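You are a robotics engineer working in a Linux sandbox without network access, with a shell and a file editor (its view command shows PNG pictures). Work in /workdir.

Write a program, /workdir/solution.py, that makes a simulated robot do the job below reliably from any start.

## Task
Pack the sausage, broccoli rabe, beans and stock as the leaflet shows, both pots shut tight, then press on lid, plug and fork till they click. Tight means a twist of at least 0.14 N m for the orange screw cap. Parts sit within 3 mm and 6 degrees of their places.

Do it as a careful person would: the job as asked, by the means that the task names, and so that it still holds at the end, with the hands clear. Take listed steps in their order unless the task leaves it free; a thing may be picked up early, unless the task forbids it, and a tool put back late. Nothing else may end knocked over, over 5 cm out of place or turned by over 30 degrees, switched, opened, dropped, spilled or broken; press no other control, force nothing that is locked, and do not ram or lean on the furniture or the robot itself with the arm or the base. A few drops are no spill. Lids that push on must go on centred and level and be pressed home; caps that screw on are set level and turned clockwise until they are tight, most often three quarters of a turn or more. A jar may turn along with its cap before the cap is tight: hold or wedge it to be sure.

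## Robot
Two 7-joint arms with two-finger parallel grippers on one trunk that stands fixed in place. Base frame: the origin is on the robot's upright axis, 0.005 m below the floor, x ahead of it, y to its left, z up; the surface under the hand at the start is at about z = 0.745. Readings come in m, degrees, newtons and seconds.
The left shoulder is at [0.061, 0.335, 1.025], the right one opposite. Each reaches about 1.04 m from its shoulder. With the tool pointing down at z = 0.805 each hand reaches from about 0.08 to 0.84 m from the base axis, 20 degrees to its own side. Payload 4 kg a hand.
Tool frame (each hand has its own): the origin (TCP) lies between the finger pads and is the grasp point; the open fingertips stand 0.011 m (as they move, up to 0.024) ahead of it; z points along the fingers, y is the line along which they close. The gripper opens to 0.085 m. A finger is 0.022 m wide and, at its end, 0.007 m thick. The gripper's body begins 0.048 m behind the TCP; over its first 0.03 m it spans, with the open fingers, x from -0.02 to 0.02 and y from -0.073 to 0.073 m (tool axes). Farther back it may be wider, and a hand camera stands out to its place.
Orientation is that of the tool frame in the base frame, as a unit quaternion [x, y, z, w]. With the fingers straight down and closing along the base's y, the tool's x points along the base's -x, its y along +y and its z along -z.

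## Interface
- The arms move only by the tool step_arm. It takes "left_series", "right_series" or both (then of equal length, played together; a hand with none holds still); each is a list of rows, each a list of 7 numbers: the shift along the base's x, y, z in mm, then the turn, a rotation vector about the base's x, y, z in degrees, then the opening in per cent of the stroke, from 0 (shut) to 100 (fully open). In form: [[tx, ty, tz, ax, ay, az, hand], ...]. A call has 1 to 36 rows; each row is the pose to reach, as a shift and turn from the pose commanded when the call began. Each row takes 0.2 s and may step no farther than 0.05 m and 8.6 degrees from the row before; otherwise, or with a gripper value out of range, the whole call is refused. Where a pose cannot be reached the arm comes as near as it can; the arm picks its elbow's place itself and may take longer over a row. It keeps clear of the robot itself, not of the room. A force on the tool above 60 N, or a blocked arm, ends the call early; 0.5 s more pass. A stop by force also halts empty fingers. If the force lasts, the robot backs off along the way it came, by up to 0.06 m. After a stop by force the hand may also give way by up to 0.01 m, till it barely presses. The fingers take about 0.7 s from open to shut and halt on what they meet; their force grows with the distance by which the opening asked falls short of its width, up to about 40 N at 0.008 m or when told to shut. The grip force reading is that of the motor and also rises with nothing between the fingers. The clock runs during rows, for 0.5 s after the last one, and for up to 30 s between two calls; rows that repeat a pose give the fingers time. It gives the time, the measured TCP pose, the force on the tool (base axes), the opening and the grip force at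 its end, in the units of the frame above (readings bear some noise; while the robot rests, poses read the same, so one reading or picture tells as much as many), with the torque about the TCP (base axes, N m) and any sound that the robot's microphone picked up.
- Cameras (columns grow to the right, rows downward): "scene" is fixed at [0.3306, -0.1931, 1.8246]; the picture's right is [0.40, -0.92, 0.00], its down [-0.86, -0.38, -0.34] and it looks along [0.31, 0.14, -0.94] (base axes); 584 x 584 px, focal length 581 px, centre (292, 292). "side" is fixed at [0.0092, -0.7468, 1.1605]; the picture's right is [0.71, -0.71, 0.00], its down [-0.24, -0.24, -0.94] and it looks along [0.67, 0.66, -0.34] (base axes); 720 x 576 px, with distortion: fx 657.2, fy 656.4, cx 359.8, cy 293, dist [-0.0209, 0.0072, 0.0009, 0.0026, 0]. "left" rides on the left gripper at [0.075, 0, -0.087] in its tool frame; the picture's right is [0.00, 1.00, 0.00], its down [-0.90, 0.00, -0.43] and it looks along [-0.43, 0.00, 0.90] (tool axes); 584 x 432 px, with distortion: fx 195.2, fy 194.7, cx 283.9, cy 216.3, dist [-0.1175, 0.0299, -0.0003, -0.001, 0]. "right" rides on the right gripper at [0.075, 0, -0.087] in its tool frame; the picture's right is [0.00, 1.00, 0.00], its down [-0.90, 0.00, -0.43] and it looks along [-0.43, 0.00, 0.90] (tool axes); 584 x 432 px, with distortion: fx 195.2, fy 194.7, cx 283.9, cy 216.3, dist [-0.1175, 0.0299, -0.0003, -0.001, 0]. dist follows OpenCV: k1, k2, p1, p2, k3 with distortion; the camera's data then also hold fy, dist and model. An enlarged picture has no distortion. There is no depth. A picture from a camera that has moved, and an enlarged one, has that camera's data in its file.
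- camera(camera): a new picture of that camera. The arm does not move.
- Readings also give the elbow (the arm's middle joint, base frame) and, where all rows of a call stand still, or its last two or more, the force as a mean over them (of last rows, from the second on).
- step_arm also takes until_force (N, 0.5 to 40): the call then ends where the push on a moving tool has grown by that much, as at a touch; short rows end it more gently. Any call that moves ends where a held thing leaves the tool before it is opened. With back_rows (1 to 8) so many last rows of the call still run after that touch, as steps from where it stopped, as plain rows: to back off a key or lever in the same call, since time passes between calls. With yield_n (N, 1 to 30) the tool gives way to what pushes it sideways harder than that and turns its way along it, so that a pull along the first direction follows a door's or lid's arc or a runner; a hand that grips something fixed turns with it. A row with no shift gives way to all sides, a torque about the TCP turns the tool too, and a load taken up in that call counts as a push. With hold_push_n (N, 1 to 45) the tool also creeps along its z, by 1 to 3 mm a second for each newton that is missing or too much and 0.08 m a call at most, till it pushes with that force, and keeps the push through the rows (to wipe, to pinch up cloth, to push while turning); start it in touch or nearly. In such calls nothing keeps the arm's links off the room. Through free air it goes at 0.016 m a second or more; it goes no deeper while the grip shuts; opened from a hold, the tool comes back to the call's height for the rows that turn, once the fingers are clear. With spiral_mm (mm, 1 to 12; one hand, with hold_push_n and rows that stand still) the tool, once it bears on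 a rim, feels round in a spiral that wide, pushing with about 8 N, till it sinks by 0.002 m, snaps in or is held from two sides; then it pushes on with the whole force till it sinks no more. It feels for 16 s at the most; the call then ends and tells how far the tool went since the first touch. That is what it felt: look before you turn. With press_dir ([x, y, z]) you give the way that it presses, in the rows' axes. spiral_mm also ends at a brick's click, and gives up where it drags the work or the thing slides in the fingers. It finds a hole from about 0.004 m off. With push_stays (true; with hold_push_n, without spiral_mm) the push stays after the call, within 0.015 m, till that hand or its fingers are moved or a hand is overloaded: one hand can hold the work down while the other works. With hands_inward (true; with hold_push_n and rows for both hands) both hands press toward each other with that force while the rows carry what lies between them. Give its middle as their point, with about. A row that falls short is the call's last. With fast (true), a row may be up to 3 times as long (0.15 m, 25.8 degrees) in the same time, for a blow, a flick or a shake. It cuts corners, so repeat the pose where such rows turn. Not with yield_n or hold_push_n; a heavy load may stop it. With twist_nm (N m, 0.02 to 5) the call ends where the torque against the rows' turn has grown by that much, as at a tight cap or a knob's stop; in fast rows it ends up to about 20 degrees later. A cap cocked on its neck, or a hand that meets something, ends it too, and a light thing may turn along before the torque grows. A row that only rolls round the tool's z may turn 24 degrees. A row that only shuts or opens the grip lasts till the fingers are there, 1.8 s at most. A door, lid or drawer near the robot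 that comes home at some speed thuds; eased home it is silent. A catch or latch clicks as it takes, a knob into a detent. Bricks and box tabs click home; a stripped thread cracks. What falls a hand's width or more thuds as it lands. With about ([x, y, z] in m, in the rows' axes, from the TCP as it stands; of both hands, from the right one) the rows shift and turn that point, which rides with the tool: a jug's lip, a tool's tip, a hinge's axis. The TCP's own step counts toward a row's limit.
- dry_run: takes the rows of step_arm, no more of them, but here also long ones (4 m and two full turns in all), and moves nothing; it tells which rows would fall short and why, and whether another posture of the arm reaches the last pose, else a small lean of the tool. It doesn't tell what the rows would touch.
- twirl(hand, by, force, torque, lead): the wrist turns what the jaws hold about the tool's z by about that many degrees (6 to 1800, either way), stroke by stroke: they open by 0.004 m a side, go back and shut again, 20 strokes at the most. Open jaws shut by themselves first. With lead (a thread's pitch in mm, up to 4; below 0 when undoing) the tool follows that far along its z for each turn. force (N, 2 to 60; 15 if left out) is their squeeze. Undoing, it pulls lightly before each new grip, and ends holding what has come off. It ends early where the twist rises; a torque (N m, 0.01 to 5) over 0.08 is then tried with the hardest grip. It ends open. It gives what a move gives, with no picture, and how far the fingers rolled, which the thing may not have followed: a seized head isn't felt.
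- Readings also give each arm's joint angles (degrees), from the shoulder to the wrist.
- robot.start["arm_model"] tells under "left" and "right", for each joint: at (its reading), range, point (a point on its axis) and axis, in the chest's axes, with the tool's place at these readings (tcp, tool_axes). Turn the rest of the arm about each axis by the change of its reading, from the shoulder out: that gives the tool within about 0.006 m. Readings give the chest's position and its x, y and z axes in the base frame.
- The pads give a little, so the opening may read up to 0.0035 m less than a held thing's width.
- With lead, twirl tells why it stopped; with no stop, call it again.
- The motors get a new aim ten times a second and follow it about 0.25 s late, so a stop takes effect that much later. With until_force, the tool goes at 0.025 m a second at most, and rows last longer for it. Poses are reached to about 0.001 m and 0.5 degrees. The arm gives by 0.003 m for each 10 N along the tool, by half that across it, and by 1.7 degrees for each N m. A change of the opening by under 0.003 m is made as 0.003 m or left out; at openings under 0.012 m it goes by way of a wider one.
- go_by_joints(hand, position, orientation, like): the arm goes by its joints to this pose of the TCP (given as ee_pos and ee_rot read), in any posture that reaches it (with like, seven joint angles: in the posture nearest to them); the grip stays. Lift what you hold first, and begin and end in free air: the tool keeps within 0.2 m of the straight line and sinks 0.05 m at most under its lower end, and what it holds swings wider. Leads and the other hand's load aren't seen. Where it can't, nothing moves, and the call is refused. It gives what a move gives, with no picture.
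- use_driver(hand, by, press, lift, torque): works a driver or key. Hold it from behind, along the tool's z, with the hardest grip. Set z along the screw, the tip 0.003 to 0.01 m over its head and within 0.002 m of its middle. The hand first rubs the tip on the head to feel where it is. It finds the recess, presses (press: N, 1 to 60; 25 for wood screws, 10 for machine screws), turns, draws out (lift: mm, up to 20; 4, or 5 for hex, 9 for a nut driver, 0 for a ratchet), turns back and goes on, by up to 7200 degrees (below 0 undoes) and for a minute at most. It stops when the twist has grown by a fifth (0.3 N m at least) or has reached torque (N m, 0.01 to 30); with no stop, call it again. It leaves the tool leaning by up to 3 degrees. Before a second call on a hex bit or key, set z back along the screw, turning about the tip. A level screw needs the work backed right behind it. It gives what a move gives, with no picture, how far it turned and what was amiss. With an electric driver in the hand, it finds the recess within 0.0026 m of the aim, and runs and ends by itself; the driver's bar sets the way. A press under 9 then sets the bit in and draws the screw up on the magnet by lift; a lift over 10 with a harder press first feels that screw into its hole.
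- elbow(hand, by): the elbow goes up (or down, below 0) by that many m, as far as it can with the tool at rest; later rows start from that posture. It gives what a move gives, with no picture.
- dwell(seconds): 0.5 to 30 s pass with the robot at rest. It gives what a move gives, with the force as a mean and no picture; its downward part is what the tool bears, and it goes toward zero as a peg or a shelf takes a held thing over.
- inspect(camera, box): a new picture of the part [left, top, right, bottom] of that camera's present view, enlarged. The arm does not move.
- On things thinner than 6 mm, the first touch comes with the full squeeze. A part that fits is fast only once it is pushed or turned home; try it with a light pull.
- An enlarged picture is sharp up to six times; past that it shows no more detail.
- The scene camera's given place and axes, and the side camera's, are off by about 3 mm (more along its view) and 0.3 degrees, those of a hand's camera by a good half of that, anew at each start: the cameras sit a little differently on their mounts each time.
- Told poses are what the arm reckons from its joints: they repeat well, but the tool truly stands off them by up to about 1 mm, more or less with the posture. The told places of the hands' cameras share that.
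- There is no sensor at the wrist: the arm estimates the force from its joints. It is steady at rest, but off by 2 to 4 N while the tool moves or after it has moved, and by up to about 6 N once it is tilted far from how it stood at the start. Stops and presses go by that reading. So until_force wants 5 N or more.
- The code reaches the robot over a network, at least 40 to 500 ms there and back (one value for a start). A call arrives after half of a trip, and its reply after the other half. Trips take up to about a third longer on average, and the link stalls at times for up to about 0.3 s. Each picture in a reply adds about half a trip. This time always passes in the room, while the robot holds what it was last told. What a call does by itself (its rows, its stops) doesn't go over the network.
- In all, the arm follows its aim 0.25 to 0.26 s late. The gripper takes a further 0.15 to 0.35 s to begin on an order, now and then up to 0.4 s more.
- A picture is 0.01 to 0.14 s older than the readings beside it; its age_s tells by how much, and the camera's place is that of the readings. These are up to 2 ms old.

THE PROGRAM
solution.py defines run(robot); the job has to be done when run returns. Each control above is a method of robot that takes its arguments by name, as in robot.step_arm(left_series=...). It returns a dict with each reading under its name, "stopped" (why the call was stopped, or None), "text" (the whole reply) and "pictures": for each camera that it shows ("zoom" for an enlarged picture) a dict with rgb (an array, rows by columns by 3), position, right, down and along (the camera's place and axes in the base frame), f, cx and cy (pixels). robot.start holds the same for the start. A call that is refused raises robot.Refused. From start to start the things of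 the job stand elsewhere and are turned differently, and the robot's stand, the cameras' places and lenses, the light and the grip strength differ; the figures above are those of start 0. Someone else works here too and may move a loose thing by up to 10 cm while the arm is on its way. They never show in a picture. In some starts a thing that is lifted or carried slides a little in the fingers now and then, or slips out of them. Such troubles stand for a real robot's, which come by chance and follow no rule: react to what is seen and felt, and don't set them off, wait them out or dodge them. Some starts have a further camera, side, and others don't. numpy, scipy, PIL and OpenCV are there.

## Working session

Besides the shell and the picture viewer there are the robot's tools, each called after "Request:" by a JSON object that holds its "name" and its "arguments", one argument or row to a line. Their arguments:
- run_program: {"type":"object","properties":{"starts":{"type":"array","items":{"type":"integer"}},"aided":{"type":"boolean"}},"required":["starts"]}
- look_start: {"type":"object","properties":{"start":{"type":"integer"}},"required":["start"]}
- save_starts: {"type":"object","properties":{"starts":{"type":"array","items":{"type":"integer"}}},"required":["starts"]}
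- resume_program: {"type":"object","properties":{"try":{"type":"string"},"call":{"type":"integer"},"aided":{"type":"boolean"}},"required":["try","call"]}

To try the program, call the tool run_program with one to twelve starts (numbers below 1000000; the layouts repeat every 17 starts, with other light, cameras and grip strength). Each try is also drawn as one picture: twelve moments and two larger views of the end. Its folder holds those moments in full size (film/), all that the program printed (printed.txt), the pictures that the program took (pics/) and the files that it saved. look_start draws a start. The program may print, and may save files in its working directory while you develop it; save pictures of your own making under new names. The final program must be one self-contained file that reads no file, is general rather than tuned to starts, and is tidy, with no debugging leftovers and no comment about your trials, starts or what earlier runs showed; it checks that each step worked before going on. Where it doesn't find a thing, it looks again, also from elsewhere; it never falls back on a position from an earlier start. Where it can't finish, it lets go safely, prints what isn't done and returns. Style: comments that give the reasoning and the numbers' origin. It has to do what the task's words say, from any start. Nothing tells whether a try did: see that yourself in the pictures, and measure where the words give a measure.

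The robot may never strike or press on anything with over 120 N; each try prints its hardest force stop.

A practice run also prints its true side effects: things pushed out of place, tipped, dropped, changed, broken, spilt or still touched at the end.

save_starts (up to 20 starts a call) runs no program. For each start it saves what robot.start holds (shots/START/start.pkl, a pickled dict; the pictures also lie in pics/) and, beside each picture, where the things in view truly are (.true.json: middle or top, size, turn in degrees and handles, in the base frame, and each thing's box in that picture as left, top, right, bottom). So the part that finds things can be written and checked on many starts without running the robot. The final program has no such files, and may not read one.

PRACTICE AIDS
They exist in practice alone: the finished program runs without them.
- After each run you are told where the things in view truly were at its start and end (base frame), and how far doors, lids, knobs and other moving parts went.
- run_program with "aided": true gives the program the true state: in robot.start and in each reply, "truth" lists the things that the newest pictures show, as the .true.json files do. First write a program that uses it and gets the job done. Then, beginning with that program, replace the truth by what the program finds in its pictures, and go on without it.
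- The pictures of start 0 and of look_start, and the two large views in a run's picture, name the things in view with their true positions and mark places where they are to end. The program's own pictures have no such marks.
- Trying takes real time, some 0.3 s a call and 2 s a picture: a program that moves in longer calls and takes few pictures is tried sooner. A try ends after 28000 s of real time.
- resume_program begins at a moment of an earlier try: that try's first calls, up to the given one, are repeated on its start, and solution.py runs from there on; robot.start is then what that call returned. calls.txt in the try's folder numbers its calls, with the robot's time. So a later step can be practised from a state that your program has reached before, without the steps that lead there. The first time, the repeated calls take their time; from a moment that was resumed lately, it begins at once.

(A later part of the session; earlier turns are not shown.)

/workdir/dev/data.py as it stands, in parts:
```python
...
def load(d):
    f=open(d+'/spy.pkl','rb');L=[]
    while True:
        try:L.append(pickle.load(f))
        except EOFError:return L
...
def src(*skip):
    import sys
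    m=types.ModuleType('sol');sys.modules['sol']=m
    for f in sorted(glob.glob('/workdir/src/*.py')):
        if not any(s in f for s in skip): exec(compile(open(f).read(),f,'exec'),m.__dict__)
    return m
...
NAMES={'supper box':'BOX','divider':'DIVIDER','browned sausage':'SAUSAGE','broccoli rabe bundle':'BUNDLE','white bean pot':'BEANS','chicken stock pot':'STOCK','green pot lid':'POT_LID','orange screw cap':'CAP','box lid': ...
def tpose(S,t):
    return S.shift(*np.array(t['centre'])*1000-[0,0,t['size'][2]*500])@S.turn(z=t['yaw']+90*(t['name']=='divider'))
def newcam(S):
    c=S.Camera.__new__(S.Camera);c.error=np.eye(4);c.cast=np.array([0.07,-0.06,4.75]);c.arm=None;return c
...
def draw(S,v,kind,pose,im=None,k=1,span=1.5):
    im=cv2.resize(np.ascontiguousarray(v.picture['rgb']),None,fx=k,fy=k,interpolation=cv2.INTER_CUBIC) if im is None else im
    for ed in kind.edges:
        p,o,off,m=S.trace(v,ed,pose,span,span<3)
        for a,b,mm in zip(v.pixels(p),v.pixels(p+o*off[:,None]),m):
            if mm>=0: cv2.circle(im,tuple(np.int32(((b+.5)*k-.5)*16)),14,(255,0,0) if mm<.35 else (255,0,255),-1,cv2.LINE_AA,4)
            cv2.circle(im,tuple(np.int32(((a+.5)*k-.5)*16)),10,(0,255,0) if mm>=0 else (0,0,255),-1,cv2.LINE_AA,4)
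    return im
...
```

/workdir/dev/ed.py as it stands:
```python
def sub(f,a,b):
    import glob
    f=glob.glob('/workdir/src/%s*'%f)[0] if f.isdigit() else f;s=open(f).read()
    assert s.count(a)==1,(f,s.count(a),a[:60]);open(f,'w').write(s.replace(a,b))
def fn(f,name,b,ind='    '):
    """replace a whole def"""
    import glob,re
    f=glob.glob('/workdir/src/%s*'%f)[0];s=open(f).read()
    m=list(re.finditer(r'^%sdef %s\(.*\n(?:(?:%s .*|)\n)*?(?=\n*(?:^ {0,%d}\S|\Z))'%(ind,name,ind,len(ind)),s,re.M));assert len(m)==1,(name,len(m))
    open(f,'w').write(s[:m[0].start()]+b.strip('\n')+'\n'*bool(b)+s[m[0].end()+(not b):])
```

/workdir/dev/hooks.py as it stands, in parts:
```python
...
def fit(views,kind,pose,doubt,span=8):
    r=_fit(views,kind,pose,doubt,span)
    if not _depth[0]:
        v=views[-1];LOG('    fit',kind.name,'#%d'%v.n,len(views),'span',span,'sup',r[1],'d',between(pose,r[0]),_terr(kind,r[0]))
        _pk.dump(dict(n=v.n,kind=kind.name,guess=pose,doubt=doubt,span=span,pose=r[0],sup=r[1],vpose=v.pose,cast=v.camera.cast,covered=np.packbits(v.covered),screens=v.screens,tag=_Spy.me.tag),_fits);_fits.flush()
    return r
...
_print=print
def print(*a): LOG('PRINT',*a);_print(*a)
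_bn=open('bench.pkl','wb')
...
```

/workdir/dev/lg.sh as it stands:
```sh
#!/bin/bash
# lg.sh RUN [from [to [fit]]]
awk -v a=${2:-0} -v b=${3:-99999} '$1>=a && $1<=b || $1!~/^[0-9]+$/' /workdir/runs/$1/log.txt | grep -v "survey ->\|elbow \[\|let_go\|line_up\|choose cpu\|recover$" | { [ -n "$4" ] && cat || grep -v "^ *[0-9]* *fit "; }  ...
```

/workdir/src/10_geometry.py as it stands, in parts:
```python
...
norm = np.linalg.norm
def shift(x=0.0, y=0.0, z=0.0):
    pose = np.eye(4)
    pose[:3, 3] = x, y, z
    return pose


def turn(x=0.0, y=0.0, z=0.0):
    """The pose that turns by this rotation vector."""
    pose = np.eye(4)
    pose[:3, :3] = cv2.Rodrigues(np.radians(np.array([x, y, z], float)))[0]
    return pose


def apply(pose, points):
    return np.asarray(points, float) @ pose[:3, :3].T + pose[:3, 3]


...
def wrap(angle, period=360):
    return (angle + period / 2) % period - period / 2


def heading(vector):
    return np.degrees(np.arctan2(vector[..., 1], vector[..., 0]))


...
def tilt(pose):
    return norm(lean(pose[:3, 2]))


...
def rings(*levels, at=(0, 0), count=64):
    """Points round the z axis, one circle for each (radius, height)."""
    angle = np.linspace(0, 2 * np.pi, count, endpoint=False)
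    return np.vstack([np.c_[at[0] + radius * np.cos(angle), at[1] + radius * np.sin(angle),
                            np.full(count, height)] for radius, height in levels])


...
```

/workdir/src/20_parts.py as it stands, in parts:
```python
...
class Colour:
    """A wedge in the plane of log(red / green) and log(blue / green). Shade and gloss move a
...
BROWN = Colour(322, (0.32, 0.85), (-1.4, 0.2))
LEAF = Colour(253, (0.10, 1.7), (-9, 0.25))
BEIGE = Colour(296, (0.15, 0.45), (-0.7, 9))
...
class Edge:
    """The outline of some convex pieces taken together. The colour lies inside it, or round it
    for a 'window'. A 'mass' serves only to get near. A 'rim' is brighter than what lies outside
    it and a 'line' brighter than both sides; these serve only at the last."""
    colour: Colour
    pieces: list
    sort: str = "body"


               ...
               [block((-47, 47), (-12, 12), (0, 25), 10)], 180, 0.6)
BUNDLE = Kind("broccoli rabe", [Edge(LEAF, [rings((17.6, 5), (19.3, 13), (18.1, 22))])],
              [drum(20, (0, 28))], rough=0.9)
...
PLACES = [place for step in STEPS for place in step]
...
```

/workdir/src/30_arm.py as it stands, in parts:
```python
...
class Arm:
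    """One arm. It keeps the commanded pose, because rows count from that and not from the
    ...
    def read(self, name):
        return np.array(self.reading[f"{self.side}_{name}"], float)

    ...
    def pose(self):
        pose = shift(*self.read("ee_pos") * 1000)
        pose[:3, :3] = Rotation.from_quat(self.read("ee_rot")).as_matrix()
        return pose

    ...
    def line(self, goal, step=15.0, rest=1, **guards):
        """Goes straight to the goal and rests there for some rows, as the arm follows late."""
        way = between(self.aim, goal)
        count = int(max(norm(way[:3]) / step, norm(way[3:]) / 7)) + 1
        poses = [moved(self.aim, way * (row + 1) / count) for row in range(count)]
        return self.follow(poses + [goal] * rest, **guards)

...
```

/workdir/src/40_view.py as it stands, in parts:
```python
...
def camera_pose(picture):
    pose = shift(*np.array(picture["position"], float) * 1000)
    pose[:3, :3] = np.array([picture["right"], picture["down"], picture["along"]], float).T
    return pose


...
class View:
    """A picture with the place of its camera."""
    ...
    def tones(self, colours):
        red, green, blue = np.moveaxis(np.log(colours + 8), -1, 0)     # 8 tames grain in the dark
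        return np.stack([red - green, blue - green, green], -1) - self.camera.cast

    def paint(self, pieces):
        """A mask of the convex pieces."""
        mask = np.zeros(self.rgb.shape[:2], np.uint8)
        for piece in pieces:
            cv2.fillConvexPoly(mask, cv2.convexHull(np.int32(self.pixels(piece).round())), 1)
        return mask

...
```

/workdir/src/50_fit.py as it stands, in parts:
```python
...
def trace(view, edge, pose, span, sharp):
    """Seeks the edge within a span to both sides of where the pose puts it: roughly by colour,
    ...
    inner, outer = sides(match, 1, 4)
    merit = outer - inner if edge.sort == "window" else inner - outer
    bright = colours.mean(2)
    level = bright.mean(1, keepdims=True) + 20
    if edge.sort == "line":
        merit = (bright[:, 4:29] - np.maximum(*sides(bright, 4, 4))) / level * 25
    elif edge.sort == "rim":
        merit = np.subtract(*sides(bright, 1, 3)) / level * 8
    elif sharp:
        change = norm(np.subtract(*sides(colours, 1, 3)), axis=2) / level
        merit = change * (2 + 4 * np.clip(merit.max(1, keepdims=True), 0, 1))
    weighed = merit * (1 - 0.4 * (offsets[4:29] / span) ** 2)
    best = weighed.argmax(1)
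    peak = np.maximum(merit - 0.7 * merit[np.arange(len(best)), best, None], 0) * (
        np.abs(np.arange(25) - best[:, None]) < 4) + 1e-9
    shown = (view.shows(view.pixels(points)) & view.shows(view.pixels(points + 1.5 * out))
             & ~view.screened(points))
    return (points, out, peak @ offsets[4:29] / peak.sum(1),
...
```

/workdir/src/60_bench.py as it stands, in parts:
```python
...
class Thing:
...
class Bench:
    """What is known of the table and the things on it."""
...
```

```bash
cd /workdir && sed -i "s/^def print(\*a): LOG('PRINT',\*a);_print(\*a)/def print(*a):\n    LOG('PRINT',*a)\n    if a[0]!='Setback:': _print(*a)/" dev/hooks.py; dev/lg.sh 020_start2 0 9999 fit | awk '/===== broc/{n++} n>=2' | head -42; dev/lg.sh 020_start3 | awk '/===== broc/{n++} n>=1' | grep "==\|pick ->\|misp\|PRINT" | head -22
```

```text
  328 pick ===== broccoli rabe right cost 1.3 [11.8 578.7 791.4 -0.0 -0.0 2.5] [44.3 625.1 782.8 -0.0 -0.0 7.3]
  346     fit broccoli rabe #161 1 span 8 sup 1.0 d [-5.2 -5.6 -8.3 -1.6 -4.5 -1.1] err [-5.9 -1.5 -7.8] yaw -0 tilt 5/0
  346     fit broccoli rabe #161 1 span 16 sup 1.0 d [-5.2 -5.4 -7.5 -1.4 -2.5 -0.8] err [-5.4 -1.3 -7.0] yaw 0 tilt 3/0
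  351   lower -> True [-0.5 -0.3 0.1 0.2 -0.2 -0.0] F [-0.5 1.3 -1.8] gap 62.1
  351     fit broccoli rabe #164 1 span 4 sup 1.0 d [-2.8 2.3 -1.8 3.7 -1.1 0.3] err [-8.9 -0.1 -9.7] yaw -0 tilt 6/0
  351     fit broccoli rabe #164 2 span 4 sup 0.93 d [-2.8 0.1 -3.8 1.8 0.4 -0.0] err [-8.6 -1.8 -11.7] yaw 0 tilt 4/0
  353   lower -> True [-0.0 -0.1 0.1 0.1 0.1 0.2] F [0.6 1.3 -1.9] gap 62.1
  356   pick -> gap 37.5 F 6.5 cost 2.25 [11.5 567.1 779.2 -0.7 -4.0 -2.1] drop 0.0
  361     fit broccoli rabe #169 1 span 4 sup 0.99 d [-0.8 -1.0 2.2 -0.0 -0.0 0.0] err [-7.0 -9.1 -10.4] yaw -0 tilt 0/8
  361     fit box #170 1 span 4 sup 0.8 d [0.2 1.4 1.0 -0.0 -0.0 0.1] 
  367   lower -> True [-0.4 0.1 -0.5 0.2 0.2 -0.1] F [0.2 1.5 -0.6] gap 37.3
  372     fit broccoli rabe #176 1 span 8 sup 1.0 d [5.2 7.4 0.1 -0.0 0.0 -0.3] err [0.6 0.5 0.9] yaw -0 tilt 0/0
  372   misplacement -> 3.03
  372     fit box #177 1 span 4 sup 0.77 d [0.0 0.2 0.2 -0.0 -0.0 0.0] 
  372     fit broccoli rabe #178 1 span 8 sup 1.0 d [5.2 7.4 0.1 -0.0 0.0 -0.2] err [0.6 0.6 1.1] yaw -0 tilt 0/0
  372   misplacement -> 3.01
  372 PRINT Setback: the broccoli rabe sits off its place
  372 survey
  383     fit box lid #183 1 span 8 sup 0.61 d [1.2 0.1 -0.2 -0.0 0.0 0.0] err [1.0 -0.7 0.2] yaw 0 tilt 0/0
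  383     fit box lid #183 1 span 8 sup 0.61 d [1.2 0.1 -0.2 -0.0 0.0 0.0] err [1.0 -0.7 0.2] yaw -180 tilt 0/0
  383     fit plug #184 1 span 8 sup 0.98 d [-0.1 -0.5 -0.1 -0.0 0.0 -0.6] err [1.2 -1.0 0.3] yaw 0 tilt 0/0
  383     fit plug #184 1 span 8 sup 0.98 d [-0.1 -0.5 -0.1 -0.0 0.0 -0.5] err [1.2 -1.0 0.3] yaw 0 tilt 0/0
  383     fit plug #184 1 span 8 sup 0.56 d [-1.5 -2.8 0.0 0.0 0.0 3.5] err [-1.2 -2.7 -1.6] yaw 0 tilt 99/0
  383     fit plug #184 1 span 8 sup 0.59 d [-1.9 0.1 -0.1 0.0 -0.0 -0.4] err [-1.3 -1.1 -1.8] yaw 0 tilt 99/0
  383     fit plug #184 1 span 8 sup 0.64 d [0.0 -0.9 -0.2 0.0 -0.0 1.5] err [0.9 -2.4 -1.9] yaw -0 tilt 99/0
  383     fit plug #184 1 span 8 sup 0.55 d [1.2 -1.1 -0.1 0.0 0.0 -3.5] err [3.5 -2.2 -1.7] yaw -0 tilt 99/0
  383     fit plug #184 1 span 8 sup 0.56 d [0.3 -3.4 0.0 -0.0 -0.0 -5.2] err [2.9 -3.5 -1.6] yaw -0 tilt 99/0
  383     fit plug #184 1 span 8 sup 0.37 d [0.6 -0.5 0.0 -0.0 0.0 1.2] err [2.9 -0.9 -1.6] yaw -0 tilt 99/0
  383     fit plug #184 1 span 8 sup 0.49 d [-0.8 1.0 0.0 -0.0 0.0 1.6] err [1.3 1.2 -1.6] yaw 0 tilt 99/0
  383     fit plug #184 1 span 8 sup 0.44 d [0.4 0.5 0.0 0.0 0.0 -0.9] err [1.4 0.9 -1.6] yaw 0 tilt 99/0
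  383     fit plug #184 1 span 8 sup 0.32 d [-0.9 -0.2 -0.0 -0.0 -0.0 0.3] err [-0.3 -0.0 -1.7] yaw -0 tilt 99/0
  383     fit fork #185 1 span 8 sup 0.74 d [0.4 -0.8 0.0 -0.0 0.0 -0.1] err [1.2 -1.4 -0.0] yaw -0 tilt 0/0
  383     fit fork #185 1 span 8 sup 0.48 d [0.5 -1.3 -0.1 -0.0 -0.0 -3.5] err [1.4 -1.9 -0.1] yaw 177 tilt 0/0
  383 pick ===== broccoli rabe right cost 2.43 [7.7 352.7 779.3 -0.0 -0.0 22.5] [44.4 626.3 784.0 -0.0 -0.0 7.3]
  400     fit broccoli rabe #189 1 span 8 sup 1.0 d [-1.8 -3.7 -0.5 -2.4 0.8 0.9] err [0.9 0.3 -0.1] yaw 0 tilt 3/0
  400     fit broccoli rabe #189 1 span 16 sup 1.0 d [-1.8 -3.7 -0.4 -2.6 0.8 0.8] err [0.9 0.3 -0.0] yaw 0 tilt 3/0
  400     fit broccoli rabe #189 1 span 4 sup 1.0 d [0.1 0.6 -0.1 -0.0 0.0 0.4] err [1.0 0.5 0.3] yaw 0 tilt 0/0
  405   lower -> True [-0.4 -0.3 -0.2 0.1 -0.2 -0.3] F [0.9 0.9 -0.9] gap 62.9
  405     fit broccoli rabe #192 1 span 4 sup 1.0 d [-0.2 -0.1 0.1 -0.0 0.0 0.0] err [0.8 0.4 0.5] yaw 0 tilt 0/0
  405     fit broccoli rabe #192 2 span 4 sup 1.0 d [-0.1 -0.0 0.1 -0.0 0.0 0.3] err [0.9 0.4 0.4] yaw -0 tilt 0/0
  408   lower -> True [-0.1 0.1 -0.1 0.1 -0.2 -0.1] F [-0.5 1.8 -0.3] gap 62.9
  410   pick -> gap 35.6 F 31.7 cost 2.6 [7.3 350.8 779.4 -0.0 0.0 24.6] drop 0.0
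  304 pick ===== broccoli rabe right cost 0.87 [5.2 429.5 789.7 0.0 -0.0 -4.8] [32.7 585.9 787.7 -0.0 -0.0 8.1]
  329   pick -> gap 38.4 F 6.3 cost 3.19 [5.2 421.3 783.6 -0.0 0.0 -5.9] drop 0.0
  358   misplacement -> 2.29
  358   misplacement -> 2.36
  358 PRINT Setback: the broccoli rabe sits off its place
  368 pick ===== broccoli rabe right cost 1.75 [20.6 372.0 783.7 -0.0 0.0 -20.3] [29.9 630.3 787.9 -0.0 -0.0 10.9]
  393   pick -> gap 38.1 F 7.1 cost 2.34 [20.8 369.3 783.8 0.0 -0.0 -21.0] drop 0.0
  406   misplacement -> 0.71
  406   misplacement -> 0.71
  406 PRINT Setback: the broccoli rabe sits off its place
  416 pick ===== broccoli rabe right cost 3.18 [3.6 649.2 783.7 0.0 -0.0 -3.9] [27.3 677.0 787.7 -0.0 -0.0 13.6]
  446   pick -> gap 37.2 F 5.2 cost 3.25 [3.6 650.6 783.7 0.0 -0.0 -3.3] drop 0.0
  459   misplacement -> 0.81
  459   misplacement -> 0.74
  459 PRINT Setback: the broccoli rabe sits off its place
  469 pick ===== broccoli rabe left cost 7.83 [-34.1 600.9 787.9 0.0 0.0 -26.4] [-34.7 600.7 787.1 -0.0 0.0 -14.3]
  493 PRINT Setback: the broccoli rabe needs another plan
  502 pick ===== broccoli rabe left cost 6.76 [-32.3 645.9 787.6 -0.0 -0.0 -32.1] [-32.3 647.7 787.1 -0.0 0.0 -31.7]
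  534   pick -> gap 36.7 F 7.3 cost 7.9 [-32.4 646.0 787.2 -0.0 0.0 -32.7] drop 0.0
  545   misplacement -> 0.41
  545 pick ===== broccoli rabe right cost 10.49 [27.3 674.7 787.1 -0.0 0.0 13.9] [27.2 675.8 787.8 -0.0 -0.0 13.6]
  578   pick -> gap 35.6 F 2.5 cost 10.41 [27.3 675.4 788.2 -0.2 0.1 14.8] drop 0.0
```

```bash
cd /workdir && python dev/show.py 020_start2 161 164 169 176 189 192
```

```text
(no output)
```

View /tmp/s.png

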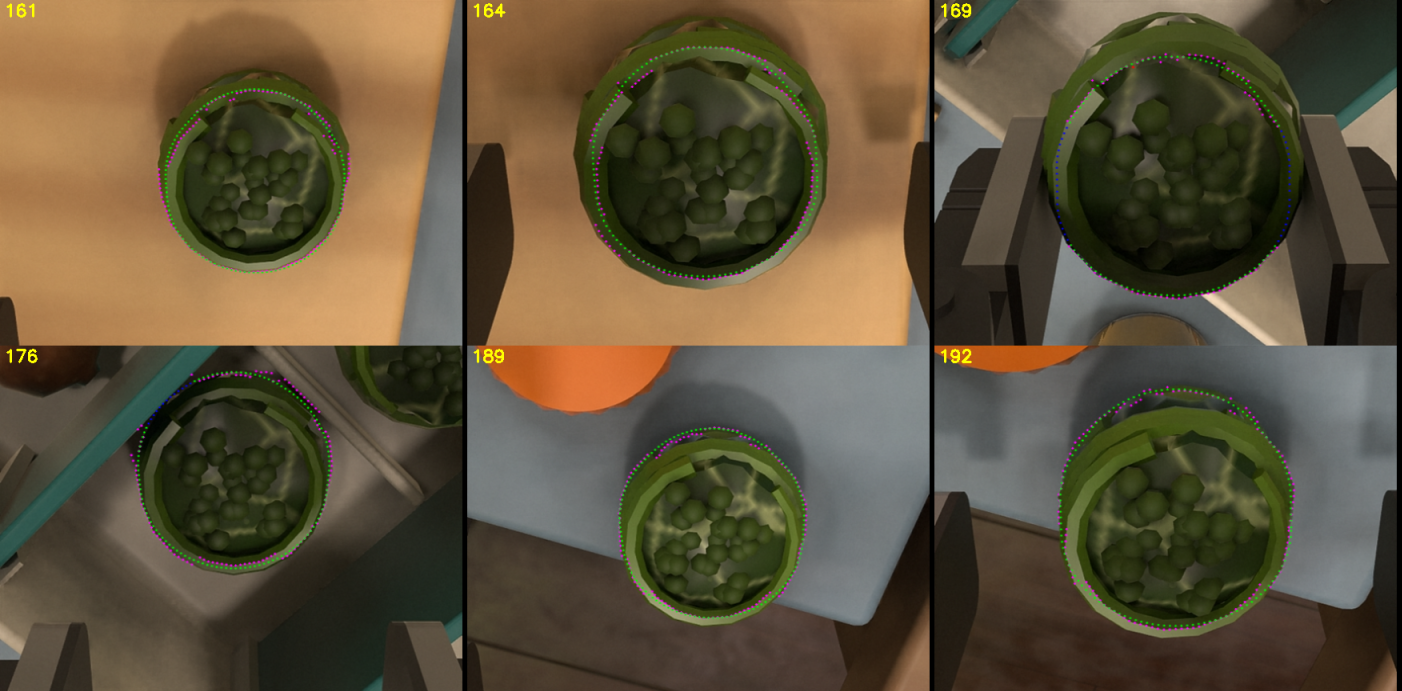

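```bash
cd /workdir && cat > dev/rf.py <<'E'
"""recorded views of the runs"""
import sys;sys.path.insert(0,'/workdir/dev')
from data import *
S=src();K={k.name:k for k in vars(S).values() if isinstance(k,S.Kind)};K['box']=S.BOX
np.set_printoptions(precision=1,suppress=True,linewidth=170)
def pk(fn):
    f=open(fn,'rb');F=[]
    try:
        while True:F.append(pickle.load(f))
    except EOFError:return F
class Run:
    def __init__(s,d):
        s.d=d=d if '/' in d else '/workdir/runs/'+d;s.name=os.path.basename(d)
        files=sorted((f for f in glob.glob(d+'/pics/*.png') if not os.path.basename(f).startswith('000_')),key=lambda f:int(os.path.basename(f).split('_')[0]))
        s.L=load(d);s.E=dict((e['n'],(fn,e)) for fn,e in zip(files,[e for e in s.L if e['pics']]));s.F=pk(d+'/fits.pkl')
    def view(s,n,r=None):
        fn,e=s.E[n];p=dict(list(e['pics'].values())[0]);p['rgb']=cv2.imread(fn)[...,::-1].copy();c=newcam(S)
        r=r or next((r for r in s.F[::-1] if r['n']==n),None)
        v=S.View(c,p,r['vpose'] if r else S.camera_pose(p),[]);v.r=r;v.e=e;v.n=n;v.run=s.name
        if r: c.cast=r['cast'];v.covered=np.unpackbits(r['covered'])[:v.covered.size].reshape(v.covered.shape);v.screens=r['screens']
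        return v
    def bench(s,t):
        import types
        r=[r for r in pk(s.d+'/bench.pkl') if r['t']<=t+1][-1];b=S.Bench();b.level=r['level'];b.things=[S.Thing(K[n],P) for n,P in r['things']];b.packed=[S.PLACES[i] for i in r['packed']];b.overview=s.view(r['n'],r)
        rb=types.SimpleNamespace(start=pickle.load(open('/workdir/shots/0/start.pkl','rb')));arms=[S.Arm(rb,x) for x in('left','right')]
        for a,P in zip(arms,r['aims']):a.aim=P
        return b,arms
def truth(v,kind,pose):
    T=[t for t in v.e['truth'] or [] if NAMES.get(t['name']) and getattr(S,NAMES[t['name']]).name==kind.name]
    return min(T,key=lambda t:S.norm(np.array(t['centre'])*1000-pose[:3,3])) if T else None
def err(t,pose): return S.apply(pose,[0,0,t['size'][2]*500])-np.array(t['centre'])*1000
def views(name,tags,pat='0[12]*'):
    for d in sorted(glob.glob('/workdir/runs/'+pat)):
        if not os.path.exists(d+'/fits.pkl'): continue
        R=Run(d)
        for n in sorted({r['n'] for r in R.F if r['kind']==name and r['tag'] in tags}):
            if n in R.E:
                v=R.view(n,[r for r in R.F if r['n']==n and r['kind']==name][-1]);v.t=truth(v,K[name],v.r['pose'])
                if v.t and S.norm(err(v.t,v.r['pose']))<25: yield v
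def mont(ims,w=3,h=300,fn='/tmp/s.png'):
    ims=[cv2.resize(np.uint8(i),(h*i.shape[1]//i.shape[0],h),interpolation=cv2.INTER_AREA) for i in ims];W=max(i.shape[1] for i in ims);ims=[np.pad(i,((0,0),(0,W-i.shape[1]),(0,0))) for i in ims]
    while len(ims)%w: ims.append(ims[0]*0)
    cv2.imwrite(fn,np.vstack([np.hstack(ims[i:i+w]) for i in range(0,len(ims),w)])[...,::-1])
E
cat > dev/show.py <<'E'
from rf import *
R=Run(sys.argv[1]);ims=[]
for a in sys.argv[2:]:
    v=R.view(int(a.strip('r')));r=v.r
    im=draw(S,v,S.DIVIDED_BOX if r['kind']=='box' and r['screens'] else K[r['kind']],r['pose']) if r and 'r' not in a and r['kind'] in K else v.picture['rgb'].copy()
    cv2.putText(im,a,(5,20),0,.7,(255,255,0),2);ims.append(im)
mont(ims,2 if len(ims) in(2,4) else min(3,len(ims)),432 if len(ims)<3 else 330)
E
cat > /tmp/a.py <<'E'
import sys;sys.path.insert(0,'dev')
from rf import *
V=list(views('broccoli rabe',('measure','pick','measure_load','misplacement')))
im=np.zeros((500,500,3))
for v in V:
    P=tpose(S,v.t);m=v.paint([S.apply(P,S.BUNDLE.points)]);k=int(np.sqrt(m.sum())/40*1.5)*2+1
    i=cv2.erode(m,np.ones((k,k)))&~cv2.erode(m,np.ones((3*k,3*k)));o=cv2.dilate(m,np.ones((4*k,4*k)))&~cv2.dilate(m,np.ones((2*k,2*k)))
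    for c,mm in((1,i),(0,o)):
        t=v.tones(v.rgb[(mm>0)&(v.covered==0)]);x=np.clip(np.int32((t[:,0]+1)*250),0,499);y=np.clip(np.int32((.4-t[:,1])*250),0,499);np.add.at(im[...,c],(y,x),1)
im=np.uint8(np.clip(np.log1p(im)*45,0,255))
for a in range(180,360,15): cv2.line(im,(250,100),(int(250+400*np.cos(np.radians(a))),int(100-400*np.sin(np.radians(a)))),(60,60,160),1)
for r in(.25,.5,1):cv2.circle(im,(250,100),int(r*250),(60,60,160))
mont([im],1,500);print(len(V))
E
python /tmp/a.py
```

```text
76
```

View /tmp/s.png

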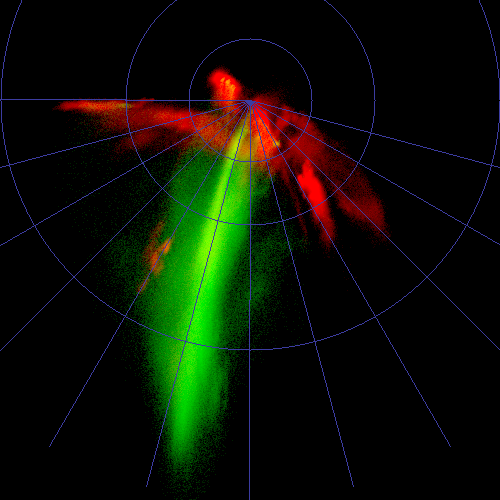

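```bash
cd /workdir && python - <<'E'
import sys;sys.path.insert(0,'dev')
from ed import *
sub('20','LEAF = Colour(253, (0.10, 1.7), (-9, 0.25))','LEAF = Colour(257, (0.10, 2.0), (-9, 0.35), spread=0.2)')
sub('20','''    it and a 'line' brighter than both sides; these serve only at the last."""''','''    it and a 'line' brighter than both sides; these serve only at the last. A 'tangle' is full of
    edges, so only its colour tells where it ends."""''')
sub('20','(18.1, 22))])],','(18.1, 22))], "tangle")],')
sub('50','    elif sharp:\n','    elif sharp and edge.sort != "tangle":\n')
E
cat > /tmp/a.py <<'E'
import sys;sys.path.insert(0,'dev')
from rf import *
V=[v for v in views('broccoli rabe',('measure','pick','measure_load','misplacement')) if v.t['tilt']<3]
def ev(k,show=0):
    out={};ims=[]
    for v in V:
        P=tpose(S,v.t);G=S.shift(2,-2,.7)@P;tl=v.pose[:3,:3].copy();R=S.turn(z=S.heading(-v.pose[:3,1]))[:3,:3]
        a,s1=S.fit([v],k,G,(8,8,.3,.05,.05,8),8);b,s2=S.fit([v],k,G,(12,12,15,8,8,12),8)
        out.setdefault(v.r['tag'],[]).append(np.r_[(R.T@err(v.t,a))[:2],err(v.t,b)[2],S.tilt(b),s1*10,s2*10]);ims.append((abs(err(v.t,b)[2]),draw(S,v,k,b)))
    for t,x in out.items(): print('%13s'%t,len(x),np.mean(x,0),np.std(x,0),np.abs(x).max(0)[:4],np.min(x,0)[4:])
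    if show: mont([i for _,i in sorted(ims,key=lambda p:-p[0])[:6]])
ev(S.BUNDLE,1)
import dataclasses as D
ev(D.replace(S.BUNDLE,edges=[D.replace(S.BUNDLE.edges[0],sort='body')]))
E
python /tmp/a.py
```

```text
      measure 20 [ 0.8 -0.3  4.2  2.   9.6  9.8] [0.8 0.6 2.1 1.1 0.7 0.3] [2.1 1.9 7.4 4.1] [7.5 8.7]
         pick 15 [ 0.5 -0.1  3.   2.6  9.6  9.8] [1.2 0.3 2.1 1.4 0.5 0.5] [2.9 0.5 7.5 4.7] [8.4 8.1]
 measure_load 14 [ 0.6 -0.2  4.2  2.1  8.4  8.7] [1.4 0.5 1.9 0.6 1.8 1.4] [2.4 0.8 7.7 2.9] [4.8 5.9]
 misplacement 19 [ 0.8 -0.1  5.1  1.8  9.1  9.6] [0.7 0.6 1.6 1.1 0.6 0.5] [1.8 0.9 7.8 4. ] [7.9 8.3]
      measure 20 [ 1.  -0.2  0.1  3.  10.  10. ] [0.7 0.5 2.9 1.4 0.1 0. ] [2.6 1.4 6.7 5.8] [9.8 9.8]
         pick 15 [ 0.3  0.   1.7  2.4 10.  10. ] [0.9 0.4 2.3 1.4 0.  0.1] [2.3 0.6 9.  5. ] [9.8 9.7]
 measure_load 14 [ 0.7 -0.2  2.1  2.4  9.9  9.8] [1.1 0.5 1.7 0.8 0.2 0.6] [1.8 1.  4.7 3.7] [9.5 8.3]
 misplacement 19 [ 1.2 -0.1 -0.2  2.4 10.  10. ] [0.7 0.5 3.1 1.5 0.  0. ] [2.2 1.1 7.1 5.5] [9.9 9.9]
```

View /tmp/s.png

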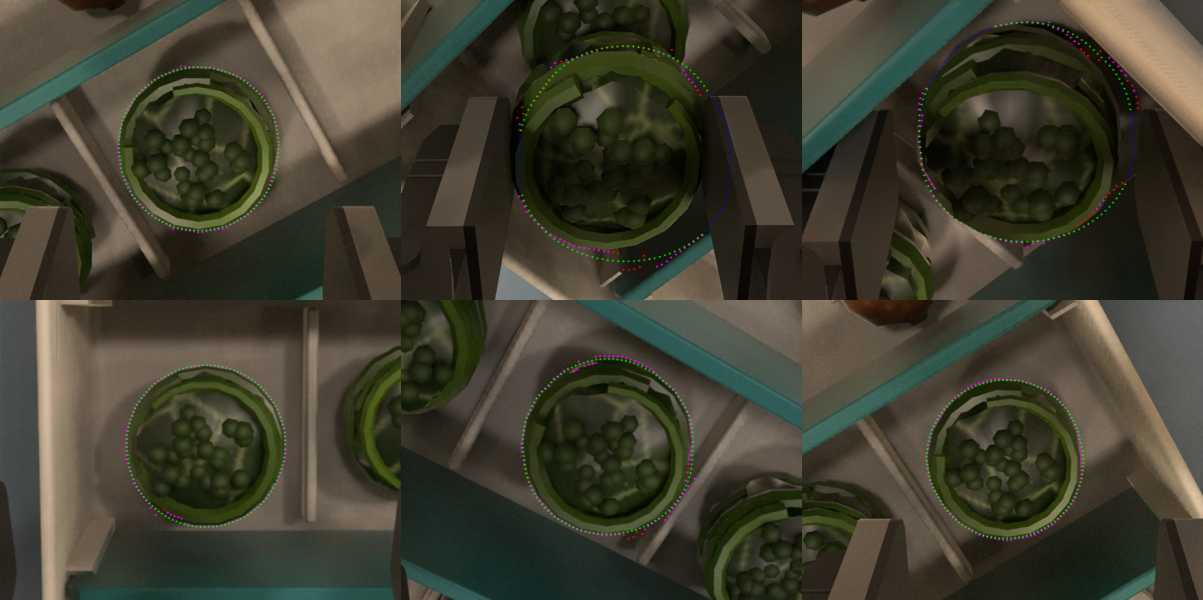

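```bash
cd /workdir && cat > /tmp/a2.py <<'E'
exec(open('/tmp/a.py').read().split('ev(S.BUNDLE,1)')[0])
import dataclasses as D
def mk(p,st): return D.replace(S.BUNDLE,edges=[S.Edge(D.replace(S.LEAF,strength=(st,2.0)),[S.rings((p[0],p[3]),(p[1],13+(p[3]+p[4]-27)/2),(p[2],p[4]))],'tangle')],rough=.8)
for st in(.17,.24):
    p=np.array([18,19.7,18.5,5,22.])
    def res(p):
        r=[]
        for v in V:
            P=tpose(S,v.t);pt,o,off,m=S.trace(v,mk(p,st).edges[0],P,4,False);a=S.wrap(S.heading(o)-S.heading(v.eye-P[:3,3]))
            for lo,hi in((0,35),(35,70),(70,110),(110,145),(145,180)):
                k=(abs(a)>=lo)&(abs(a)<hi)&(m>.4);r.append(np.median(off[k]) if k.sum()>5 else np.nan)
        return np.array(r)
    for it in range(2):
        r=res(p);J=np.array([(res(p+d)-res(p-d))/2 for d in np.eye(5)]).T;k=~np.isnan(J.sum(1)+r)&(abs(r)<2.5)
        p=p-np.linalg.solve(J[k].T@J[k]+np.eye(5)*.5,J[k].T@r[k])
    r=res(p).reshape(-1,5);print(st,p,np.nanmean(r,0),np.nanstd(r,0));ev(mk(p,st))
E
OMP_NUM_THREADS=1 python /tmp/a2.py
```

```text
0.17 [18.7 19.9 17.6  4.7 23.4] [-0.  -0.1 -0.1 -0.1  0.1] [0.6 0.3 0.3 0.7 0.7]
      measure 20 [ 0.3 -0.2  0.1  2.1  9.9 10. ] [0.5 0.5 1.6 0.9 0.1 0.1] [1.2 1.2 3.2 5.3] [9.7 9.7]
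         pick 15 [ 0.2 -0.1  0.1  1.9  9.8  9.7] [0.5 0.3 1.6 0.9 0.3 0.5] [1.4 0.6 3.1 3.1] [8.9 7.9]
 measure_load 14 [ 0.2 -0.2 -0.2  2.   8.7  8.9] [0.7 0.5 1.5 1.  1.3 1.3] [1.6 1.1 3.  3.3] [6.1 5.8]
 misplacement 19 [ 0.3 -0.2  0.6  2.5  9.9  9.9] [0.5 0.6 1.5 1.3 0.1 0.1] [1.2 1.3 3.5 5.8] [9.4 9.6]
0.24 [18.7 19.8 17.5  5.  23.4] [-0.2 -0.  -0.  -0.1  0.1] [0.9 0.3 0.3 0.6 0.7]
      measure 20 [ 0.3 -0.2  0.7  1.9  9.9  9.9] [0.5 0.5 1.5 1.1 0.2 0.1] [1.3 1.2 2.7 5.5] [9.5 9.6]
         pick 15 [ 0.2 -0.1  0.1  2.2  9.8  9.8] [0.5 0.3 1.6 1.  0.3 0.2] [1.4 0.6 3.1 4.3] [9.1 9.5]
 measure_load 14 [ 0.2 -0.1 -0.   2.5  8.9  9. ] [0.7 0.4 1.4 1.1 0.9 0.9] [1.3 0.8 2.8 4.3] [7.2 7.1]
 misplacement 19 [ 0.3 -0.2  0.7  2.4  9.9  9.9] [0.5 0.6 1.6 1.4 0.1 0.1] [1.3 1.3 3.4 6. ] [9.6 9.5]
```

```bash
cd /workdir && dev/lg.sh 020_start2 405 480 | cut -c1-140; python - <<'E'
import sys;sys.path.insert(0,'dev')
from data import *
for e in load('runs/020_start2')[192:197]: r=e['reading'];print(e['n'],e['name'],len(e['args'].get('right_series',[])),r['time_s'],r['right_finger_gap'],r['right_gripper_force'])
E
echo; dev/lg.sh 020_start0 100 420 | cut -c1-150
```

```text
  405   lower -> True [-0.4 -0.3 -0.2 0.1 -0.2 -0.3] F [0.9 0.9 -0.9] gap 62.9
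  408   lower -> True [-0.1 0.1 -0.1 0.1 -0.2 -0.1] F [-0.5 1.8 -0.3] gap 62.9
  410   pick -> gap 35.6 F 31.7 cost 2.6 [7.3 350.8 779.4 -0.0 0.0 24.6] drop 0.0
  412    #195 step_arm ['stopped in row 4 (right hand): the held thing left the tool']
  412 PRINT Setback: the right arm was stopped: stopped in row 4 (right hand): the held thing left the tool; the commanded pose is now the m
  413 survey
  419 pick ===== broccoli rabe right cost 2.22 [7.3 350.8 779.4 -0.0 0.0 9.6] [44.4 626.3 784.0 -0.0 -0.0 7.3]
  441   lower -> True [-0.5 0.1 0.1 -0.2 0.1 0.2] F [0.3 -0.4 -0.5] gap 62.4
  443   lower -> True [0.1 -0.2 0.2 -0.2 0.1 0.1] F [1.6 0.2 -1.5] gap 62.4
  446   pick -> gap 36.7 F 7.0 cost 2.25 [7.0 350.8 779.5 -0.0 0.0 9.7] drop 0.0
  456   lower -> False [-0.2 -0.1 27.8 -0.1 0.1 0.1] F [0.1 1.0 0.0] gap 37.3
  460   lower -> False [0.1 0.2 27.9 -0.1 0.1 0.1] F [0.2 0.5 -0.3] gap 37.3
  464   lower -> False [-0.0 -0.8 28.2 -0.1 0.1 0.1] F [0.1 0.7 1.4] gap 37.3
  465 PRINT Setback: the broccoli rabe does not go into its place
  467 set_down
  475   lower -> False [0.1 -0.3 3.6 -0.2 -0.1 0.1] F [1.6 0.3 -0.1] gap 37.3
  478 survey
193 step_arm 4 407.5 0.0629 0.2
194 step_arm 3 410.2 0.0356 31.7
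195 step_arm 21 411.6 0.0356 0.0
196 step_arm 2 412.9 0.0356 0.0
197 inspect 0 412.9 0.0356 0.0

  109   lower -> False [1.2 0.3 5.3 -0.2 -0.8 0.3] F [0.8 -1.6 0.2] gap 3.9
  114   lower -> False [2.0 0.3 4.1 -0.2 -0.9 0.3] F [0.4 -1.8 1.5] gap 3.9
  119   misplacement -> 0.53
  119 pick ===== divider right cost 3.63 [34.5 642.6 801.0 -0.0 -0.0 43.1] [22.6 688.3 800.3 -0.0 0.0 -32.9]
  131   lower -> True [2.1 0.1 -0.3 0.7 -0.3 0.3] F [1.3 -1.1 -0.4] gap 32.1
  133   lower -> True [2.2 0.2 -0.2 0.7 -0.4 0.4] F [0.9 -0.2 0.6] gap 32.1
  136   pick -> gap 3.9 F 36.4 cost 3.78 [34.5 641.8 801.7 2.5 -0.7 43.1] drop 0.0
  151   lower -> False [3.1 0.5 4.5 -0.3 -1.8 -0.1] F [1.1 -1.0 0.0] gap 3.9
  155   misplacement -> 0.41
  155 pick ===== sausage right cost 6.54 [-8.8 450.9 776.8 0.0 0.0 -49.6] [29.1 678.7 788.2 -0.0 -0.0 50.8]
  172   lower -> True [3.0 0.5 0.1 -1.4 -0.7 -0.2] F [1.2 -0.9 1.0] gap 48.0
  174   lower -> True [3.0 0.6 0.1 -1.4 -0.7 -0.3] F [1.0 -0.8 0.4] gap 48.0
  176   pick -> gap 24.0 F 5.6 cost 6.6 [-8.9 451.4 777.3 0.0 0.0 -48.7] drop 7.0
  189   lower -> True [2.7 0.4 0.0 1.6 -0.1 0.2] F [0.6 -0.4 -0.2] gap 24.0
  193   misplacement -> 0.6
  193 pick ===== sausage right cost 14.08 [9.0 402.1 776.7 -6.8 -1.5 12.6] [24.8 709.7 784.3 -0.0 -0.0 55.0]
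  209   lower -> True [3.1 0.4 0.3 0.8 -1.8 0.2] F [1.2 -1.7 1.0] gap 31.5
  211   lower -> False [3.6 0.5 4.3 0.8 -1.8 0.2] F [1.2 -1.6 0.4] gap 31.5
  213   pick -> gap 24.3 F 5.7 cost 14.55 [9.0 402.8 780.8 -6.8 -1.5 12.5] drop 3.0
  224   lower -> True [3.1 1.1 1.2 2.1 -0.4 -0.3] F [-1.1 0.2 3.3] gap 23.7
  230   misplacement -> 1.1
  230   misplacement -> 0.84
  230 PRINT Setback: the sausage sits off its place
  230 survey
  242 pick ===== sausage right cost 14.28 [6.0 703.7 784.4 -2.3 -9.7 -13.1] [26.1 723.6 785.8 8.0 -5.9 53.5]
  272   lower -> True [-0.1 -0.1 -0.2 0.1 0.2 0.1] F [1.3 -1.0 0.8] gap 41.1
  272 PRINT Setback: the sausage has been moved
  274 survey
  283 pick ===== sausage right cost 7.19 [3.9 623.3 790.4 -1.9 -9.8 -10.8] [26.1 723.6 785.8 8.0 -5.9 53.5]
  310   lower -> True [-0.6 -0.3 -0.1 -0.1 0.0 -0.1] F [0.4 -1.6 0.0] gap 48.0
  312   lower -> True [0.0 -0.1 -0.6 -0.1 0.0 -0.2] F [1.0 -2.1 0.3] gap 48.0
  314   pick -> gap 24.0 F 6.1 cost 7.19 [4.0 624.1 790.5 -1.9 -9.8 -10.7] drop 3.0
  324   lower -> False [0.4 0.1 19.9 0.0 -0.0 -0.1] F [1.3 -1.2 -0.7] gap 24.0
  328   lower -> False [0.3 0.0 16.3 -0.0 0.3 -0.2] F [0.5 -1.1 -0.1] gap 24.0
  332   lower -> False [0.1 0.7 10.5 0.4 -0.2 -0.0] F [1.5 -1.0 0.8] gap 24.0
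  333 PRINT Setback: the sausage does not go into its place
  335 set_down
  344   lower -> True [0.0 0.2 -0.6 0.0 0.2 -0.2] F [1.1 -2.2 -0.1] gap 24.0
  349 survey
  359 pick ===== sausage right cost 7.84 [33.8 499.0 776.7 7.7 -6.3 49.3] [26.1 723.7 786.0 8.0 -5.9 53.5]
  385   lower -> True [-0.1 -0.2 -0.3 -0.0 0.0 -0.2] F [1.0 -0.6 0.6] gap 48.3
  387   lower -> True [-0.0 -0.1 0.2 -0.0 0.0 -0.2] F [1.0 -1.1 0.4] gap 48.3
  390   pick -> gap 24.0 F 5.4 cost 7.87 [33.7 499.3 778.6 7.6 -6.5 49.6] drop 3.0
  398   lower -> False [0.1 -0.2 19.9 -0.1 0.0 0.0] F [-0.1 -1.0 -0.4] gap 24.0
  402   lower -> False [0.4 0.9 15.3 0.2 -0.4 0.0] F [2.0 -2.2 -0.3] gap 24.0
  406   lower -> False [0.7 0.8 8.1 0.4 -0.1 0.1] F [0.3 -1.2 1.2] gap 24.0
  407 PRINT Setback: the sausage does not go into its place
  409 set_down
  418   lower -> True [0.2 -0.3 -0.0 0.1 0.2 -0.2] F [0.5 -1.4 -0.2] gap 24.0
```

```bash
cd /workdir && dev/lg.sh 020_start7 0 9999 fit | awk '/===== (bean|stock)/{n++} n>=1' | awk '/PRINT/{m++} m<1' | grep -v "span 8 .* err.*XX\|lower -> True" | sed 's/ yaw -\?0 / /; s/ -0\.0/ 0/g; s/ 0\.0/ 0/g; s/  */ /g' | awk '!/fit/ || !(seen[$3 $4 $5]++)' | cut -c1-130
```

```text
 404 pick ===== stock pot right cost 1.0 [27.9 373.5 797.2 0 0 2.0] [30.8 644.0 801.2 0 0 8.2]
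 410 fit stock pot #212 1 span 8 sup 0.97 d [1.9 -1.2 0.4 0.4 -0.3 -1.0] err [0.9 0.4 1.3] tilt 1/0
 416 fit stock pot #216 1 span 4 sup 0.93 d [-0.1 -0.1 0.1 0 0 0.5] err [0.6 0.1 1.0] tilt 0/0
 420 pick -> gap 34.8 F 22.9 cost 1.19 [27.6 374.2 797.5 0 0 -0.2] drop 0
 425 fit stock pot #222 1 span 4 sup 0.7 d [0.4 0.4 0.4 -2.4 2.9 0] err [1.4 1.3 1.5] tilt 4/0
 425 fit box #223 1 span 4 sup 0.79 d [0.1 -0.7 0.3 0 0 -0.1] 
 435 fit stock pot #229 1 span 8 sup 0.72 d [-0.4 -0.5 0.8 0 0 -0.2] err [0.8 0.5 1.9] tilt 0/0
 435 misplacement -> 0.22
 435 pick ===== bean pot right cost 2.4 [31.4 484.7 786.0 0 0 -1.7] [26.8 711.0 790.3 0 0 27.1]
 440 fit bean pot #232 1 span 8 sup 0.79 d [-2.8 6.8 0.2 -1.5 4.2 0.9] err [-0.0 0.2 1.0] tilt 4/0
 445 fit bean pot #236 1 span 4 sup 0.83 d [0.2 0.1 -0.1 0 0 -0.4] err [1.0 0.6 1.6] tilt 0/0
 449 pick -> gap 50.0 F 17.5 cost 2.44 [32.3 488.3 786.8 0 0 -2.8] drop 0
 453 fit bean pot #241 1 span 4 sup 0.84 d [0.3 0.5 -0.7 0.1 -0.1 0] err [0.6 1.3 1.8] tilt 0/0
 453 fit box #242 1 span 4 sup 0.74 d [-0.4 -0.7 0.3 0 0 0] 
 463 fit bean pot #248 1 span 8 sup 0.72 d [-0.4 -0.2 0.3 0 0 0] err [0.8 0.4 1.7] tilt 0/0
 463 misplacement -> 0.17
 463 pick ===== orange cap right cost 1.73 [1.2 331.3 766.3 0 0 -1.8] [30.7 642.9 804.4 0 0 53.2]
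 469 fit orange cap #251 1 span 8 sup 0.95 d [3.0 -1.7 0.2 -1.1 -0.6 -0.1] err [1.2 -0.6 0.5] tilt 1/0
 475 fit orange cap #255 1 span 4 sup 0.94 d [-0.1 0.3 -0.1 0 0 -1.1] err [1.1 -0.4 0.4] tilt 0/0
 479 pick -> gap 41.6 F 29.0 cost 1.74 [0.9 334.2 766.4 0 0 -2.6] drop 0
 484 fit orange cap #260 1 span 4 sup 1.0 d [-0.0 -0.2 -0.1 -0.3 0 0] err [0.5 1.1 1.3] tilt 1/0
 484 fit box #261 1 span 4 sup 0.75 d [-0.3 1.2 -0.3 0 0 -0.1] 
 488 lower -> False [0.3 -0.5 12.2 0.1 -0.1 0.2] F [0.0 -0.7 1.2] gap 41.6
 489 fit orange cap #265 1 span 4 sup 1.0 d [-0.0 -0.1 -0.1 -0.3 0 0] err [0.5 0.9 0.6] tilt 0/0
 492 lower -> False [-0.0 0 6.7 -0.2 0 0.2] F [0.8 -1.5 1.3] gap 41.6
 499 fit orange cap #272 1 span 8 sup 0.85 d [0.4 -0.3 3.5 -0.3 0.1 0.6] err [0.8 0.3 0.6] tilt 0/0
 499 misplacement -> 0.18
 499 tighten ('chick' [88.0 -42.0 26.0] -139.0) ('orang' [88.0 -42.0 49.0] -93.0)
 507 lower -> False [-0.1 -0.5 11.3 0.1 -0.1 -0.1] F [-1.4 -0.9 2.8] gap 18.4
 507 touch -> -0.74
 522 lower -> False [-0.1 0.1 10.9 0 0 0.2] F [0.4 0.1 1.8] gap 18.4
 522 touch -> -1.1
 538 lower -> False [0.2 0.2 10.9 -0.1 -0.1 -0.4] F [-0.9 -1.4 2.2] gap 18.4
 538 touch -> -1.1
 553 lower -> False [0.4 0 10.8 0.1 -0.1 -0.1] F [-1.4 -1.5 3.2] gap 18.4
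 553 touch -> -1.2
 558 #295 step_arm ['stopped in row 10 (right hand): the torque grew by the amount asked']
 563 tighten -> ('chick' [90.0 -42.0 26.0] 162.0) ('orang' [90.0 -42.0 45.0] 121.0)
 563 pick ===== green lid right cost 2.48 [22.3 442.4 763.6 0 0 -7.1] [26.8 710.4 793.9 0 0 27.0]
 568 fit green lid #302 1 span 8 sup 0.82 d [3.6 -0.2 0 -1.9 -0.9 1.6] err [0.7 0.1 0.4] tilt 2/0
 572 fit green lid #305 1 span 4 sup 0.97 d [0.3 0.1 -0.1 0 0 0.1] err [1.1 0.3 0.6] tilt 0/0
 577 pick -> gap 57.2 F 17.0 cost 2.54 [22.2 445.8 763.8 0 0 -7.5] drop 0
 581 fit green lid #310 1 span 4 sup 0.91 d [-0.0 -0.1 0.8 -0.2 0.2 0] err [0.8 0.9 1.2] tilt 1/0
 581 fit box #311 1 span 4 sup 0.67 d [0.8 -1.1 0.2 0 0 0] 
 584 lower -> False [0.4 -0.2 12.5 0.3 0.2 0.1] F [-0.4 -1.2 2.8] gap 57.2
 584 push 18 802.8
 587 push -> 792.1 [-0.8 -0.7 2.4]
 591 fit green lid #319 1 span 8 sup 0.89 d [-1.8 -1.2 -1.0 -0.9 2.3 0.8] err [0.1 0.6 -1.2] tilt 2/0
 591 misplacement -> 0.73
 591 fit box #320 1 span 4 sup 0.74 d [-0.9 -0.2 0.1 0 0 -0.5] 
 591 fit green lid #321 1 span 8 sup 0.89 d [-0.1 -0.7 -0.9 -0.7 2.3 0.9] err [0.1 0.6 -1.0] tilt 2/0
 591 misplacement -> 0.41
 591 press_home
 598 lower -> False [0.4 0.4 13.2 0.2 0.2 0.1] F [-0.9 -0.7 1.2] gap 0
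 598 touch -> 1.23
 598 press 32 810.9
 600 #325 step_arm ['heard: snap']
 604 lower -> False [0.2 0.3 12.1 0.2 0.2 0.1] F [0.7 -1.0 1.5] gap 0
 604 touch -> 0.13
 607 pick ===== box lid left cost 2.44 [-0.6 600.4 780.4 0 0 -5.8] [-22.3 652.4 829.4 0 0 -74.3]
 623 fit box lid #335 1 span 8 sup 0.92 d [-2.0 -0.8 -0.3 -0.3 -0.1 0.4] err [0.3 -0.4 0.1] tilt 0/0
 629 fit box lid #339 1 span 4 sup 1.0 d [0.1 0.1 -0.1 0 0 0] err [0.4 -0.6 0.2] tilt 0/0
 633 pick -> gap 14.0 F 30.3 cost 2.44 [-0.7 598.5 780.2 0 0 -5.3] drop 0
 640 fit box lid #345 1 span 4 sup 0.72 d [-0.0 -0.6 -0.4 -0.2 0 0.1] err [-0.6 -0.1 -1.2] tilt 0/0
 640 fit box #346 1 span 4 sup 0.32 d [-1.2 -0.6 -0.2 0 0 0.1] 
 645 fit box lid #350 1 span 4 sup 0.72 d [0.0 -0.1 -0.1 0 0 0] err [-0.2 -0.6 -0.7] tilt 0/0
 645 fit box #351 1 span 4 sup 0.38 d [-1.3 -0.7 -0.4 0 0 0.1] 
 651 fit box lid #355 1 span 4 sup 0.71 d [0.0 0 0 0 0 0] err [-0.1 -0.7 -1.1] tilt 0/0
 651 fit box #356 1 span 4 sup 0.46 d [-1.4 -1.0 -0.6 0 0 0.1] 
```

```bash
cd /workdir && python dev/show.py 020_start7 345 346 311 223
```

```text
(no output)
```

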